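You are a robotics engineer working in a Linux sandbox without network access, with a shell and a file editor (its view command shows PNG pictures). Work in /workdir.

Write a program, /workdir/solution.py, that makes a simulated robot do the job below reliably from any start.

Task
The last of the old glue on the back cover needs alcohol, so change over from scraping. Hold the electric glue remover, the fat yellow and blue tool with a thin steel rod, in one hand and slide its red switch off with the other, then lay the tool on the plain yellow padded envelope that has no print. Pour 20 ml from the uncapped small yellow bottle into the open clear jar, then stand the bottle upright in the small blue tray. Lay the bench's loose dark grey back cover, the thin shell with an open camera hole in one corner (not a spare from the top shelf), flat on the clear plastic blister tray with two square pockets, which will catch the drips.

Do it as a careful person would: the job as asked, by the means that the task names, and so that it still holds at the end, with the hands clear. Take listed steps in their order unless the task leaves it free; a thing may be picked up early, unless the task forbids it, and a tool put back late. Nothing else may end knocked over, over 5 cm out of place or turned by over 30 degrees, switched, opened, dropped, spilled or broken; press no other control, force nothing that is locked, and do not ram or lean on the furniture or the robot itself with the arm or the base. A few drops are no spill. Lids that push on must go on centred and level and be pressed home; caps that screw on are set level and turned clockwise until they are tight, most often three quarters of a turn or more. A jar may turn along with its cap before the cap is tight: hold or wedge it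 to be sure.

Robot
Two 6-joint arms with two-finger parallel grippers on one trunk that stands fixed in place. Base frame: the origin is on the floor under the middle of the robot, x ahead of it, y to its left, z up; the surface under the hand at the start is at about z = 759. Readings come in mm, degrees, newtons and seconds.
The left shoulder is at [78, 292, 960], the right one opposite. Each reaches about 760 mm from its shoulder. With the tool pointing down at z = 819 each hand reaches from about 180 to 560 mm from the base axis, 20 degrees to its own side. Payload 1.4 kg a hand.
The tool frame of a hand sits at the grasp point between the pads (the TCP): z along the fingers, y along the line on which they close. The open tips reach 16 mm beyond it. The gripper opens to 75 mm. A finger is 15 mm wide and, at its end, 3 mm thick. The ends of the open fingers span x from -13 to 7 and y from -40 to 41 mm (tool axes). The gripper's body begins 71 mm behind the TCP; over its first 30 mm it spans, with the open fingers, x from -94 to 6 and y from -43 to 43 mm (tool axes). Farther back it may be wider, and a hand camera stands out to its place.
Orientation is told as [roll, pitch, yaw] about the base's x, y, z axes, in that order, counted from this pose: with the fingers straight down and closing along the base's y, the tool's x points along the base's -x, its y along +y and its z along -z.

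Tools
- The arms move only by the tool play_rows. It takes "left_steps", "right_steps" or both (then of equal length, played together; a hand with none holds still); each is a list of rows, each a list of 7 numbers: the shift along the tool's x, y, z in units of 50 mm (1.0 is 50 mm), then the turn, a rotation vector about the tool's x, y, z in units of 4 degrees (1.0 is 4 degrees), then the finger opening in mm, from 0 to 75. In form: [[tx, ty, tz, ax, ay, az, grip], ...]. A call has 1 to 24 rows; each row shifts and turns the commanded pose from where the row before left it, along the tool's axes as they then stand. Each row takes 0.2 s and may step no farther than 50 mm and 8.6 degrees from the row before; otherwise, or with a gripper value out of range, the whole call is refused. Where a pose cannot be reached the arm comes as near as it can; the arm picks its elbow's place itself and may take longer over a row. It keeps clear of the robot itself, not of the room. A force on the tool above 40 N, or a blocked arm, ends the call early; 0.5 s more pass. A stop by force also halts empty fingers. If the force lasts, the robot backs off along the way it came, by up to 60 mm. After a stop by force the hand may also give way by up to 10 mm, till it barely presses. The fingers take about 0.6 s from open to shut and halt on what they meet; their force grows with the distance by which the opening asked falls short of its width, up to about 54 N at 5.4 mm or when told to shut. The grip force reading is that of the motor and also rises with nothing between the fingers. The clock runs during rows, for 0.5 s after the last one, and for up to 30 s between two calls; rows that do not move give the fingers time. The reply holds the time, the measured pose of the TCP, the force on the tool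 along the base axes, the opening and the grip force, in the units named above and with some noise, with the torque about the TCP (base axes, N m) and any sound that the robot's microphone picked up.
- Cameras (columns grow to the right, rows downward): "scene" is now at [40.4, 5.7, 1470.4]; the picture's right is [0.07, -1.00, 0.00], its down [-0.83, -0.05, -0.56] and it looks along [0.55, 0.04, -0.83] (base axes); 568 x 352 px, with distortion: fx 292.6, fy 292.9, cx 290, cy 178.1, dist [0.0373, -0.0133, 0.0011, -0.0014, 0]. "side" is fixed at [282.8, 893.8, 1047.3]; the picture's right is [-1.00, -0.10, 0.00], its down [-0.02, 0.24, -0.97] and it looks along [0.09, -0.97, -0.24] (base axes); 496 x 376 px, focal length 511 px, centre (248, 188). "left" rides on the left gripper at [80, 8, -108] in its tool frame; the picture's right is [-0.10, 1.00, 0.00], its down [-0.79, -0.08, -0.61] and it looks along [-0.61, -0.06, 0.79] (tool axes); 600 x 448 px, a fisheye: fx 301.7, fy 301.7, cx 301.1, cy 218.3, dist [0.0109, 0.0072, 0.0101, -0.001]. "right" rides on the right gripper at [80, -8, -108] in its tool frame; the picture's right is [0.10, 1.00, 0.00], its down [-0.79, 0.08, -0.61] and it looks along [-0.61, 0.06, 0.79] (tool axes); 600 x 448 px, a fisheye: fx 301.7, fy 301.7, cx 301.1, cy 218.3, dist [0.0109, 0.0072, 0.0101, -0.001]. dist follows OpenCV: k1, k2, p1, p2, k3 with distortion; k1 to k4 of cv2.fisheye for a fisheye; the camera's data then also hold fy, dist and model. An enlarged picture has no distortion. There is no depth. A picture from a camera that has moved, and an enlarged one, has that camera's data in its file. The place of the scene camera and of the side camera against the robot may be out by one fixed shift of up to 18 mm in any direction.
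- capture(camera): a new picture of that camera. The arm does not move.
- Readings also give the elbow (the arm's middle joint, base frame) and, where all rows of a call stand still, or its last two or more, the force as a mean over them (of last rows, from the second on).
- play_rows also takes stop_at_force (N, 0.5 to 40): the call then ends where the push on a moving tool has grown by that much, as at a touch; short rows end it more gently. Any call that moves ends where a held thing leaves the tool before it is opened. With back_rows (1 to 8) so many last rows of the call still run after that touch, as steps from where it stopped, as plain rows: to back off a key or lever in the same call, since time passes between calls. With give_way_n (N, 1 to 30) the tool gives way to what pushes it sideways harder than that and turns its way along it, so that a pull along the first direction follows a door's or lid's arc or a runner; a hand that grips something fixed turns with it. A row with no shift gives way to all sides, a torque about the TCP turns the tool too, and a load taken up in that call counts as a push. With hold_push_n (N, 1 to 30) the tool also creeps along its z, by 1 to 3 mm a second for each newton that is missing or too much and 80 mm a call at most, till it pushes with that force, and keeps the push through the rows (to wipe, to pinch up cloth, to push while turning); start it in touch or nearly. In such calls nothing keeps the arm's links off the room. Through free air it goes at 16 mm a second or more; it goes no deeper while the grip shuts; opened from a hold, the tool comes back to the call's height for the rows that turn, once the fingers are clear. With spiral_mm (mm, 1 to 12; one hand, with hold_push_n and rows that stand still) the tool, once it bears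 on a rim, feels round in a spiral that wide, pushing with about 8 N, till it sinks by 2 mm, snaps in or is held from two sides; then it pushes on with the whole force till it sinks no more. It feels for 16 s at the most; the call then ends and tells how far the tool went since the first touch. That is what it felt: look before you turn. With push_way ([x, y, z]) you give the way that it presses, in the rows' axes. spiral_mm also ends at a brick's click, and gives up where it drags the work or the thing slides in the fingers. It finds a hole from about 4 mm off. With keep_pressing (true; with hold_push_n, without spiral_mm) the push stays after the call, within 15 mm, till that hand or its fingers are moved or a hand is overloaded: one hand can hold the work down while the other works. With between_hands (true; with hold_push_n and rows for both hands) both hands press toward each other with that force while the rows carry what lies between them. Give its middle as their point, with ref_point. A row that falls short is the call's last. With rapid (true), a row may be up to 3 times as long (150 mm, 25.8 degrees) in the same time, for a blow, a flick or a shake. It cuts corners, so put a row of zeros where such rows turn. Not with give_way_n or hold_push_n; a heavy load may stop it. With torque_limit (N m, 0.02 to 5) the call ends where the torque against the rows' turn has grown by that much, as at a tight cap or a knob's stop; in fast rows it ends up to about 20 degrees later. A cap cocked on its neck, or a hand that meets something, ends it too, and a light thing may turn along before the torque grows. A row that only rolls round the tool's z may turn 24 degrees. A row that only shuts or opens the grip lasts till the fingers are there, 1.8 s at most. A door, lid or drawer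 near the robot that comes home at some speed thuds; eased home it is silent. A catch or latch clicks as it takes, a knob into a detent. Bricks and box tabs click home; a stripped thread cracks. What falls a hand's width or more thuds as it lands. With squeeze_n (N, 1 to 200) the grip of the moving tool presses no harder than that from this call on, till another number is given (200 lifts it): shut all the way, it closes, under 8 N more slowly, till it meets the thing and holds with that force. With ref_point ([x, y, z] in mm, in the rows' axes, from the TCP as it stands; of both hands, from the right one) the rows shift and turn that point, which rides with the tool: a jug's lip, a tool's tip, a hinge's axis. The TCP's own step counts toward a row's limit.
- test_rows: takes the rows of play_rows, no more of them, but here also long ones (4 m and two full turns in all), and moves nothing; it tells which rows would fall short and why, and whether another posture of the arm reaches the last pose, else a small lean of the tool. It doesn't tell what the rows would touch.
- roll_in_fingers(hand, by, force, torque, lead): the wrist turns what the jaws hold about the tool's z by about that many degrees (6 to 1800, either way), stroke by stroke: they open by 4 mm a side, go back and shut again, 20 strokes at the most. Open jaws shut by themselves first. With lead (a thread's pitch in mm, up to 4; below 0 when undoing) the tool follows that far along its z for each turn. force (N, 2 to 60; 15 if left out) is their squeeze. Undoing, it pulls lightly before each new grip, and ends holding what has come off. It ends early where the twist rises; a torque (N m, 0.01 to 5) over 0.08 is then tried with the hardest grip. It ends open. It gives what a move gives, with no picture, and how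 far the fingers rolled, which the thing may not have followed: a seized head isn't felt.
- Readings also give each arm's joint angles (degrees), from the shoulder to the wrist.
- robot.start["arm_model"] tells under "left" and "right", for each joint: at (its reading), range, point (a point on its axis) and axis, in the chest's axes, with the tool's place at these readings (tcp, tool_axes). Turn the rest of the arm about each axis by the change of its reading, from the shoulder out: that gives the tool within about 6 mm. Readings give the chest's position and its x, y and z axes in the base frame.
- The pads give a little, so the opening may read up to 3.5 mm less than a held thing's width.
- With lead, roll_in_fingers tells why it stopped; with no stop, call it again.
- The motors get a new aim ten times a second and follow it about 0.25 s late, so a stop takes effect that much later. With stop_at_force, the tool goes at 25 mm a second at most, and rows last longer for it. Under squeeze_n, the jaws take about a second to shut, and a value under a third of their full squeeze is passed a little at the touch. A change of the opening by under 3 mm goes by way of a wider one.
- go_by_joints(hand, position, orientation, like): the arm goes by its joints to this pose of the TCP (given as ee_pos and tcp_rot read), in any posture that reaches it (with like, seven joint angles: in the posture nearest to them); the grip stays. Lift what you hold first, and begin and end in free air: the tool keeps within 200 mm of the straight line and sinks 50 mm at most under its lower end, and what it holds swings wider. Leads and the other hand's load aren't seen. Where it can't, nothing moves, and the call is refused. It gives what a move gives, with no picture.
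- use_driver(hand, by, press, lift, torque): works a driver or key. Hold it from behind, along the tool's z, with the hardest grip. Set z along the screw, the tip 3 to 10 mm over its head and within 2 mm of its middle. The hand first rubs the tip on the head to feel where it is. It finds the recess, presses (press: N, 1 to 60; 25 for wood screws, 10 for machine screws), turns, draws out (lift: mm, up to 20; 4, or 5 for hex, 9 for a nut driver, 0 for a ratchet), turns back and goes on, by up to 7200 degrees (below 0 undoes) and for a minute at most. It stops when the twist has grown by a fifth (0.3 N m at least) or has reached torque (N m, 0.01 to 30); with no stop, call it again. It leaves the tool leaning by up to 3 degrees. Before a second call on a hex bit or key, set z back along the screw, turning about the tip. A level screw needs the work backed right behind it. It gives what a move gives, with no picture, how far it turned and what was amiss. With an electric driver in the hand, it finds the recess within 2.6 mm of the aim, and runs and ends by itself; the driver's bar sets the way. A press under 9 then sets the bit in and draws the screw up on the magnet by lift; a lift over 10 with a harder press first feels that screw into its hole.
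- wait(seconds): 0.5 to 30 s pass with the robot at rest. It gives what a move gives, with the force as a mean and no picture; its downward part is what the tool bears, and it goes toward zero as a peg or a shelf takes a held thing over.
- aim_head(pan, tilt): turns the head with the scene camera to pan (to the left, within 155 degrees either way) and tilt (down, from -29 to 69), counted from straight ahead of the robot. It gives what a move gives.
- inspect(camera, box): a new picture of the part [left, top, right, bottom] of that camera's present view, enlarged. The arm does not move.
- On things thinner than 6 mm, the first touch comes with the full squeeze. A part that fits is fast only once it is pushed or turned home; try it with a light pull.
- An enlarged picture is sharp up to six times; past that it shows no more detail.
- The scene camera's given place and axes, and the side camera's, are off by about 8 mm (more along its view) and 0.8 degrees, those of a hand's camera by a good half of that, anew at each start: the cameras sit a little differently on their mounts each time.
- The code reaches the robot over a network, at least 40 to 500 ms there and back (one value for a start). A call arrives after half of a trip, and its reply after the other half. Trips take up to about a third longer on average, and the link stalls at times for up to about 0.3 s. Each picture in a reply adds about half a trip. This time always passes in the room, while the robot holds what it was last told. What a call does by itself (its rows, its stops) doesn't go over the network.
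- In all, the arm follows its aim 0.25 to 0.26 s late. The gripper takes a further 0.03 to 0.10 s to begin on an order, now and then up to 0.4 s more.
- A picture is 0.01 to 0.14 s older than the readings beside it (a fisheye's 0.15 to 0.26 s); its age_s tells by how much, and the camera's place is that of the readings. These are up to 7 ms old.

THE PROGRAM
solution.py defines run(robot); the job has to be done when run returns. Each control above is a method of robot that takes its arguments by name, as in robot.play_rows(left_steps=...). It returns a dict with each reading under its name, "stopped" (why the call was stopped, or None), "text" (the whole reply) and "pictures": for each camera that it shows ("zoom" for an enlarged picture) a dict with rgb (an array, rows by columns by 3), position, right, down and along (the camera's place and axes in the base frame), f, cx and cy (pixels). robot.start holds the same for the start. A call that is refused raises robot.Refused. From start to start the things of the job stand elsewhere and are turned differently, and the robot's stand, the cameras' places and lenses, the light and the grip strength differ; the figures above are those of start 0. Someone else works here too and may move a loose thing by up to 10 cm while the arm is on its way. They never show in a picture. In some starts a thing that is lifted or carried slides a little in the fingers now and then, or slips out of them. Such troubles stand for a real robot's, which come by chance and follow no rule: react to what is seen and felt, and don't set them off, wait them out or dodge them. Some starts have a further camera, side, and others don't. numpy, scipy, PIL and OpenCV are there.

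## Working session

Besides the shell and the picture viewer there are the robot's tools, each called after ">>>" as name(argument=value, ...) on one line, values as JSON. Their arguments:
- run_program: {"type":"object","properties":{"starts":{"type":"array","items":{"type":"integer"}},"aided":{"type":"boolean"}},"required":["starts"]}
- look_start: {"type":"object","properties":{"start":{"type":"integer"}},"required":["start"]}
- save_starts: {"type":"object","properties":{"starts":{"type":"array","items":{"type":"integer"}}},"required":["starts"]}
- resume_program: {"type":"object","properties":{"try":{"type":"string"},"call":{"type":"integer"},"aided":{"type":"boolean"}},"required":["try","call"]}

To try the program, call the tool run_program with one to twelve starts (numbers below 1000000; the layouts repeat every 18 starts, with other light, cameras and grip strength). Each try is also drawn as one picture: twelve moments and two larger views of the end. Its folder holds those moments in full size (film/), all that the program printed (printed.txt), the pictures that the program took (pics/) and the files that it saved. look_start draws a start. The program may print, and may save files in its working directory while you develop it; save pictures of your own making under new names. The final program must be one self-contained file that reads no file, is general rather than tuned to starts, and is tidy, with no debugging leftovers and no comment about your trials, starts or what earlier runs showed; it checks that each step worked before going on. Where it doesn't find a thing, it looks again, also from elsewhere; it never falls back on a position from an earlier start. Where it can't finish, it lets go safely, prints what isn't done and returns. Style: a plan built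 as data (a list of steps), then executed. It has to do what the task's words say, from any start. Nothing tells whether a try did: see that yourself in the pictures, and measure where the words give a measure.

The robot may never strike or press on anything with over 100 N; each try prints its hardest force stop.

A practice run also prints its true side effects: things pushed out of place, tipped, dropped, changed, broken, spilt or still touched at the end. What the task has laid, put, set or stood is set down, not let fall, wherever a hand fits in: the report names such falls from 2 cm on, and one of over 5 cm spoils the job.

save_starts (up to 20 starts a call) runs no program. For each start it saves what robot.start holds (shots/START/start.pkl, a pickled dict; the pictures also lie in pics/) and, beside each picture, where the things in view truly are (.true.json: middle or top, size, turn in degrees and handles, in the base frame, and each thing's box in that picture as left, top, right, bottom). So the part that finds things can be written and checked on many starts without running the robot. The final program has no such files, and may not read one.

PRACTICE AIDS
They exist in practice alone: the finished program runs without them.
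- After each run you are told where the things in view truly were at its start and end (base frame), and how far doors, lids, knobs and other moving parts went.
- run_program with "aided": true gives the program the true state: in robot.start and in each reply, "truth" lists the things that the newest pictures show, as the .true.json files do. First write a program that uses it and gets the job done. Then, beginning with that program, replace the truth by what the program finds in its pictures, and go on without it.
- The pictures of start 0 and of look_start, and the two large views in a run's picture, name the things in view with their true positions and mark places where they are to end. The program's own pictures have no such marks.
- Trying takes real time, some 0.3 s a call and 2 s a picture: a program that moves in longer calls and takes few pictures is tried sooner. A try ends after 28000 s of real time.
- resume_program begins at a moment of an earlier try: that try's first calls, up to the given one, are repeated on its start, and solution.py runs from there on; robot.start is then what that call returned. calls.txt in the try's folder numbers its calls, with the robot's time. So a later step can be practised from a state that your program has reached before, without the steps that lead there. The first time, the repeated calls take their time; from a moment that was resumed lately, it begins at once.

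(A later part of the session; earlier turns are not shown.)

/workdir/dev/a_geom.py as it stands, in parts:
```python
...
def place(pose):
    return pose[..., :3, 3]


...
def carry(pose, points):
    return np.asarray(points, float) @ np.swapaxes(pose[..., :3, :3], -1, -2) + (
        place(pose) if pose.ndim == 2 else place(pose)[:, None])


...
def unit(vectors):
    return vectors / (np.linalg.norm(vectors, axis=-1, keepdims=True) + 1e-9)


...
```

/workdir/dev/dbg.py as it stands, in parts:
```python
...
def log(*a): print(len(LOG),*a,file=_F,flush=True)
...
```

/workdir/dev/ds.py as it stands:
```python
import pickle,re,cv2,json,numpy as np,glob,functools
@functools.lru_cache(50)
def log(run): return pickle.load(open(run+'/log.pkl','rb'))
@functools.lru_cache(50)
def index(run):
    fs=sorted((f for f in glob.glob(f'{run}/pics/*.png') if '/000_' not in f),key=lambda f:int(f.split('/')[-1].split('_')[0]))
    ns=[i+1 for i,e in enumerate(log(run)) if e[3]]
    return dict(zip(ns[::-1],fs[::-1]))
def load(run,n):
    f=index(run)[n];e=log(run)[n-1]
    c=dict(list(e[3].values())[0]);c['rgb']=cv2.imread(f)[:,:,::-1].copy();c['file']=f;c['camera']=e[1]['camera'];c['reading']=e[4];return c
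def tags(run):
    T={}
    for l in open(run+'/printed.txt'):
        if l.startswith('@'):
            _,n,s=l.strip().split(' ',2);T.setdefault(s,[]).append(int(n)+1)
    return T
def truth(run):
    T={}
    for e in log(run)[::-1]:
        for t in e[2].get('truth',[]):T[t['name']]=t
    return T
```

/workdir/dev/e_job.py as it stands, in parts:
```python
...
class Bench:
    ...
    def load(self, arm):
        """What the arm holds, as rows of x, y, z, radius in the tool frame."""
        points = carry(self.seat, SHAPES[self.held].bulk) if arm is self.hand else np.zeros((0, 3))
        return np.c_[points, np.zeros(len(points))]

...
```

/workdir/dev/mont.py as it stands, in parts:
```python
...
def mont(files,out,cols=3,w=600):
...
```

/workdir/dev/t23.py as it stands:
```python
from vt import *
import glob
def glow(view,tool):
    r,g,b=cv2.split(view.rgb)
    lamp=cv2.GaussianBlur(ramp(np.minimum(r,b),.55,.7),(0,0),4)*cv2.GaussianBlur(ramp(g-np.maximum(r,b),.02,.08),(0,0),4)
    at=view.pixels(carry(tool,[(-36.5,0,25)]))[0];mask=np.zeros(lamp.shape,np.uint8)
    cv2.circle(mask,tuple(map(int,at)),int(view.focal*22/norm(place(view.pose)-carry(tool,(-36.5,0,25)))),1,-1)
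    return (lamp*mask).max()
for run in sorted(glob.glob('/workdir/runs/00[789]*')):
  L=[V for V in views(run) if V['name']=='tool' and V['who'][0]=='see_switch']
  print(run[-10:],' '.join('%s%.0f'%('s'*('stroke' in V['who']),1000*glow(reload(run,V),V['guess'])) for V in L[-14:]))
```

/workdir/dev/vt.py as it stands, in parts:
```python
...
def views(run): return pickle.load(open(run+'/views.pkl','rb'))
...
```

View /tmp/m.png

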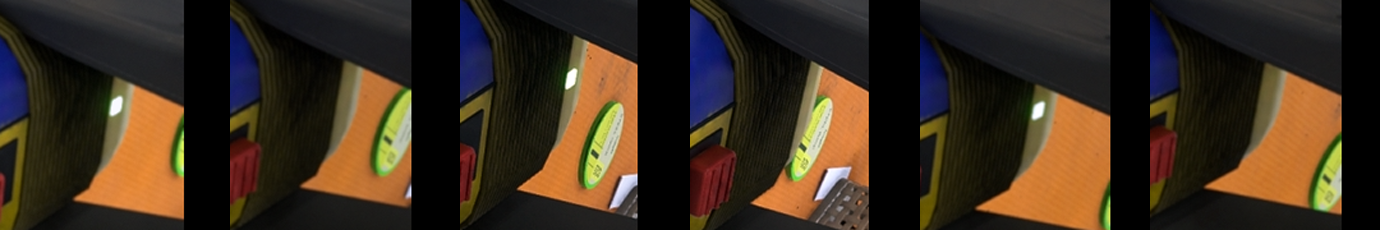

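```bash
cd /workdir/dev; sed -i 's/ramp(g-np.maximum(r,b),.02,.08)/ramp(g-np.maximum(r,b),.02,.06)*ramp(g,.35,.25)/' t23.py; python t23.py | cut -c1-90; cat > t25.py <<'E'
from vt import *
import re
run='/workdir/runs/'+sys.argv[1];on=False;B=J=None
for l in open(run+'/log.txt'):
    w=l.split()
    if '>> pour' in l:on=True
    if on and '>> lay' in l:break
    if not on:continue
    VS={(V['n'],V['name']):V for V in views(run)}
    if w[1]=='see' and w[2]=='jar' and w[3]=='spot':J=VS[int(w[0]),'jar']['P'];print(' jar',w[4],place(J).round(0),end='')
    if w[1]=='see' and w[2]=='bottle' and J is not None:
        B=VS[int(w[0]),'bottle']['P'];z=B[:3,2];d=unit(np.array([0,0,-1.])-z*-z[2]);lip=carry(B,(0,0,95))+9*d-place(J)-[0,0,64];o=unit(z*[1,1,0])
        print(' lip %.0f %.0f %.0f'%(lip@o,np.cross(o,lip)[2],lip[2]),'tilt %.0f'%np.degrees(np.arccos(z[2])),end='')
    if w[1]=='gauge':print(' [%s g%s t%s %ss]'%(w[0],w[2],w[8],w[10]))
E
python t25.py 009_start6
```

```text
007_start2 77 120 0 0
007_start3 79 130 3 3
007_start7 
08_start14 97 150 84 154 14 7
008_start2 80 121 0 0
008_start6 47 159 107 158 104 162 0 0
008_start7 88 139 0 0
008_start8 69 119 0 5
008_start9 58 98 60 93 71 100 70 99 0 0
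09_start14 96 145 s128 s138 s139 99 146 s122 s116 102 144 s124 s127 s124
09_start18 93 136 s145 s139 s143 s147 s138 s0 0 0
09_start19 s154 121 158 s157 s157 s156 s156 s0 s0 s0 s0 s0 0 0
09_start22 86 125 s142 s137 s138 s135 s0 0 0
009_start6 s144 70 164 s154 48 160 s164 s163 90 166 s152 s144 s152 s153
009_start9 s136 s131 s138 92 123 s136 s133 s134 s139 s137 s131 s0 0 0
 jar 0.93 [392. 165. 750.] lip 115 77 164 tilt 4 lip -3 -11 141 tilt 25 [246 g0.00 t25.0 415.6s]
 jar 0.95 [379. 172. 758.] lip -4 4 92 tilt 35 [251 g-0.06 t34.9 424.5s]
 jar 0.96 [380. 167. 760.] lip -3 -1 73 tilt 44 [255 g-0.12 t43.9 428.4s]
 jar 0.95 [379. 167. 761.] lip -5 0 56 tilt 55 [260 g-0.10 t54.7 433.1s]
 jar 0.94 [381. 167. 762.] lip -5 1 48 tilt 61 [264 g-0.07 t60.7 436.7s]
 jar 0.94 [381. 166. 763.] lip -15 1 39 tilt 66 lip -15 1 39 tilt 66 [268 g-0.09 t65.7 440.5s]
 jar 0.95 [381. 166. 763.] lip -6 0 41 tilt 70 lip -6 0 41 tilt 70 [273 g-0.03 t69.8 445.7s]
 jar 0.97 [380. 164. 763.] lip -6 -1 38 tilt 72 [277 g-0.09 t72.0 449.7s]
 jar 0.97 [380. 165. 763.] lip -5 -1 37 tilt 75 [281 g-0.11 t74.9 453.4s]
 jar 0.96 [380. 164. 763.] lip -5 -0 36 tilt 78 [286 g-0.06 t78.0 458.2s]
 jar 0.96 [380. 165. 763.] lip -6 -1 32 tilt 79 lip -6 -1 32 tilt 79 [290 g-1.94 t79.4 462.1s]
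 jar 0.88 [379. 164. 763.] lip -5 0 32 tilt 83 [294 g5.85 t83.0 466.6s]
 [296 g8.82 t83.0 469.0s]
 [298 g8.99 t83.0 470.9s]
 [300 g10.11 t84.1 472.4s]
 [302 g12.42 t85.6 474.0s]
 [304 g14.54 t85.7 475.9s]
 [306 g15.83 t85.7 477.8s]
 [308 g15.37 t85.7 479.7s]
 [310 g15.08 t86.5 481.4s]
 [312 g15.76 t87.0 482.9s]
 [314 g15.80 t87.6 484.5s]
 [316 g18.49 t88.1 486.1s]
 [319 g18.08 t75.4 490.9s]
 [322 g18.09 t86.0 494.2s]
 [324 g18.03 t86.5 495.8s]
 [326 g18.07 t86.7 497.3s]
 [328 g18.16 t87.3 498.9s]
 [330 g18.41 t87.7 500.5s]
 [332 g18.71 t88.6 502.2s]
 [334 g20.24 t89.0 503.9s]
 [337 g20.15 t75.6 508.6s]
```

```bash
cd /workdir/dev; ls ../runs/009_start6/ | grep -v '^v[0-9]'; ls ../runs/009_start6/film; cat > t26.py <<'E'
from vt import *
run='/workdir/runs/'+sys.argv[1];ims=[]
for n in map(int,sys.argv[2:]):
    im=load(run,n)['rgb'][:,:,::-1].copy();cv2.putText(im,str(n),(10,40),0,1.2,(0,255,255),2);ims.append(im)
mont(ims,'/tmp/m.png',4,400)
E
python t26.py 009_start6 286 290 292 294 296 302 316 337
```

```text
calls.txt
film
film.png
log.pkl
log.txt
pics
printed.txt
solution.py
views.pkl
00_0s.png
01_53s.png
02_82s.png
03_113s.png
04_146s.png
05_188s.png
06_239s.png
07_302s.png
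08_382s.png
09_496s.png
10_623s.png
11_777s.pngTraceback (most recent call last):
  File "/workdir/dev/t26.py", line 4, in <module>
    im=load(run,n)['rgb'][:,:,::-1].copy();cv2.putText(im,str(n),(10,40),0,1.2,(0,255,255),2);ims.append(im)
       ~~~~^^^^^^^
  File "/workdir/dev/ds.py", line 10, in load
    f=index(run)[n];e=log(run)[n-1]
      ~~~~~~~~~~^^^
KeyError: 292
```

View /tmp/m.png

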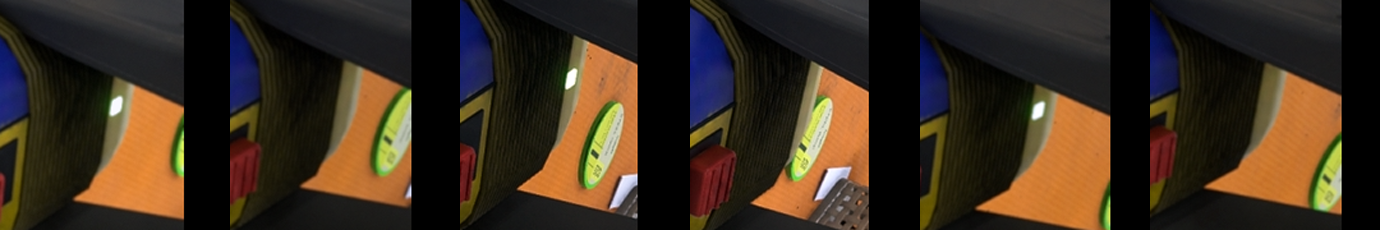

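```bash
cd /workdir/dev; python t26.py 009_start6 289 290 293 294 296 316 334 342 && awk '$1>=286 && $1<=296 || $1>=334 && $1<=377' ../runs/009_start6/log.txt | grep -E " mv | grip " | sed 's/ w [0-9.]* [0-9.]* t / t/; s/ F \[[^]]*\]//' | cut -c1-120 | awk 'NR<=12 || NR%2==0' | head -34
```

```text
Traceback (most recent call last):
  File "/workdir/dev/t26.py", line 4, in <module>
    im=load(run,n)['rgb'][:,:,::-1].copy();cv2.putText(im,str(n),(10,40),0,1.2,(0,255,255),2);ims.append(im)
       ~~~~^^^^^^^
  File "/workdir/dev/ds.py", line 10, in load
    f=index(run)[n];e=log(run)[n-1]
      ~~~~~~~~~~^^^
KeyError: 342
```

View /tmp/m.png

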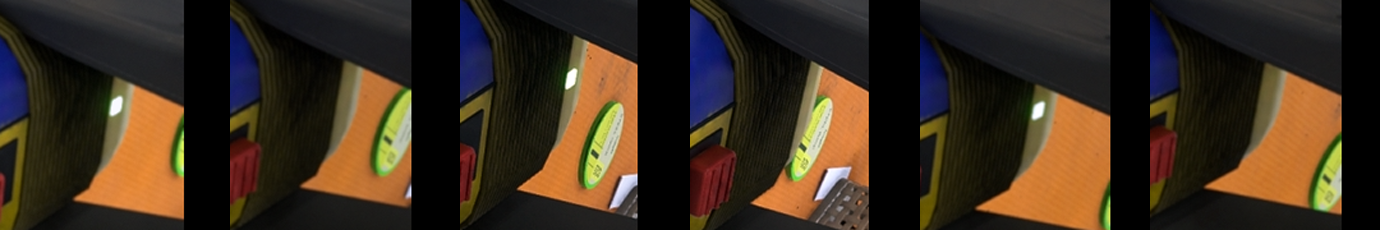

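```bash
cd /workdir/dev; sed -i 's/^    im=load(run,n)/    n=min(k for k in index(run) if k>=n);im=load(run,n)/' t26.py; python t26.py 009_start6 289 290 293 294 296 316 334 342 && awk '$1>=286 && $1<=296 || $1>=334 && $1<=377' ../runs/009_start6/log.txt | grep -E " mv | grip " | sed 's/ w [0-9.]* [0-9.]* t / t/; s/ F \[[^]]*\]//' | cut -c1-120 | awk 'NR<=12 || NR%2==0' | head -30
```

```text
288    mv l settle 3 at [401.6 193.9 862.5] lag [-2.2  1.  -0.8] [-0.3  0.6 -0.2] t462.1
289    grip [-0.9  0.3 66.1] z [-28.8  -0.8 -49.5] y [-0.9 57.3 -0.4]
292    mv l settle 2 at [399.9 192.  862.9] lag [-2.1  0.9 -0.2] [-0.2  0.6 -0.2] t466.6
293    grip [-0.8  0.5 65.4] z [-29.   -0.4 -49.4] y [-1.  57.3  0.2]
335    mv l tilt_by 3 at [399.3 192.2 860.9] lag [-3.   0.7 -3.7] [ 0.7  0.7 -0.3] t505.8
338    mv l tilt_by 11 at [386.8 174.5 922.1] lag [-2.5  0.6  0.3] [ 0.7 -0.5  0.3] t512.1
340    mv r travel 14 at [ 264.2 -469.9  986.6] lag [4.2 0.1 1.6] [ 0.5 -0.1  0.8] t519.2
342    mv l travel 32 at [342.  123.7 952.9] lag [-1.   0.5 -3.6] [0.2 0.6 0.7] t527.3
344    mv l travel 4 at [312.4 131.6 895.3] lag [-0.1 -0.9  2.6] [-0.7  0.1  0.1] t532.9
345    grip [-0.7  0.8 64.7] z [-28.8   0.3 -49.5] y [-1.  57.3  0.9]
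347    mv l travel 2 at [272.6 142.1 871.7] lag [-0.7  0.4 -0.4] [ 0.4  0.3 -0. ] t536.5
348    grip [-0.7  0.8 64.7] z [-28.8   0.3 -49.5] y [-0.9 57.3  0.9]
351    mv l settle 1 at [272.2 140.6 863.9] lag [ 0.5 -1.4  3.4] [-0.5 -0.4  0.2] t540.9
353    mv l lower 2 at [271.  142.1 853.6] lag [-0.  -0.3  4.7] [-0.2 -0.3  0.3] t543.1
355    mv l lower 2 at [270.7 141.6 835.5] lag [-0.9  0.3  3.9] [-0.2 -0.3  0.2] t545.8
357    mv l lower 1 at [272.5 139.1 828. ] lag [ 0.4 -2.3  3.9] [-0.4 -0.3  0.3] t547.8
359    mv l lower 1 at [271.5 140.6 824.3] lag [-0.  -2.1  4.2] [-0.3 -0.3  0.3] t549.9
361    mv l lower 1 at [272.2 140.5 821.2] lag [ 0.7 -2.2  5.1] [-0.5 -0.4  0.3] t551.8
363    mv l lower 1 at [271.2 140.3 816.2] lag [-0.3 -2.4  4.1] [-0.3 -0.3  0.2] t553.8
365    mv l lower 1 at [271.3 139.9 812. ] lag [-0.2 -2.8  3.9] [-0.3 -0.3  0.2] t555.9
367    mv l lower 1 at [272.2 140.5 808.7] lag [ 0.7 -2.2  4.6] [-0.5 -0.4  0.3] t557.8
369    mv l lower 1 at [271.8 140.2 806.7] lag [ 0.3 -2.5  6.6] [-0.3 -0.3  0.3] t559.8
371    mv l lower 1 at [272.1 140.6 806.5] lag [ 0.6 -2.1 10.4] [ 0.1 -0.6 -0.1] t561.8
373    mv l grip 3 at [272.3 140.3 801.5] lag [ 0.8 -2.4  5.4] [ 0.1 -0.7 -0.2] t565.0
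375    mv l let_go 3 at [271.4 145.7 880.2] lag [-0.1  3.  -0.9] [ 0.7 -0.2  0. ] t568.0
```

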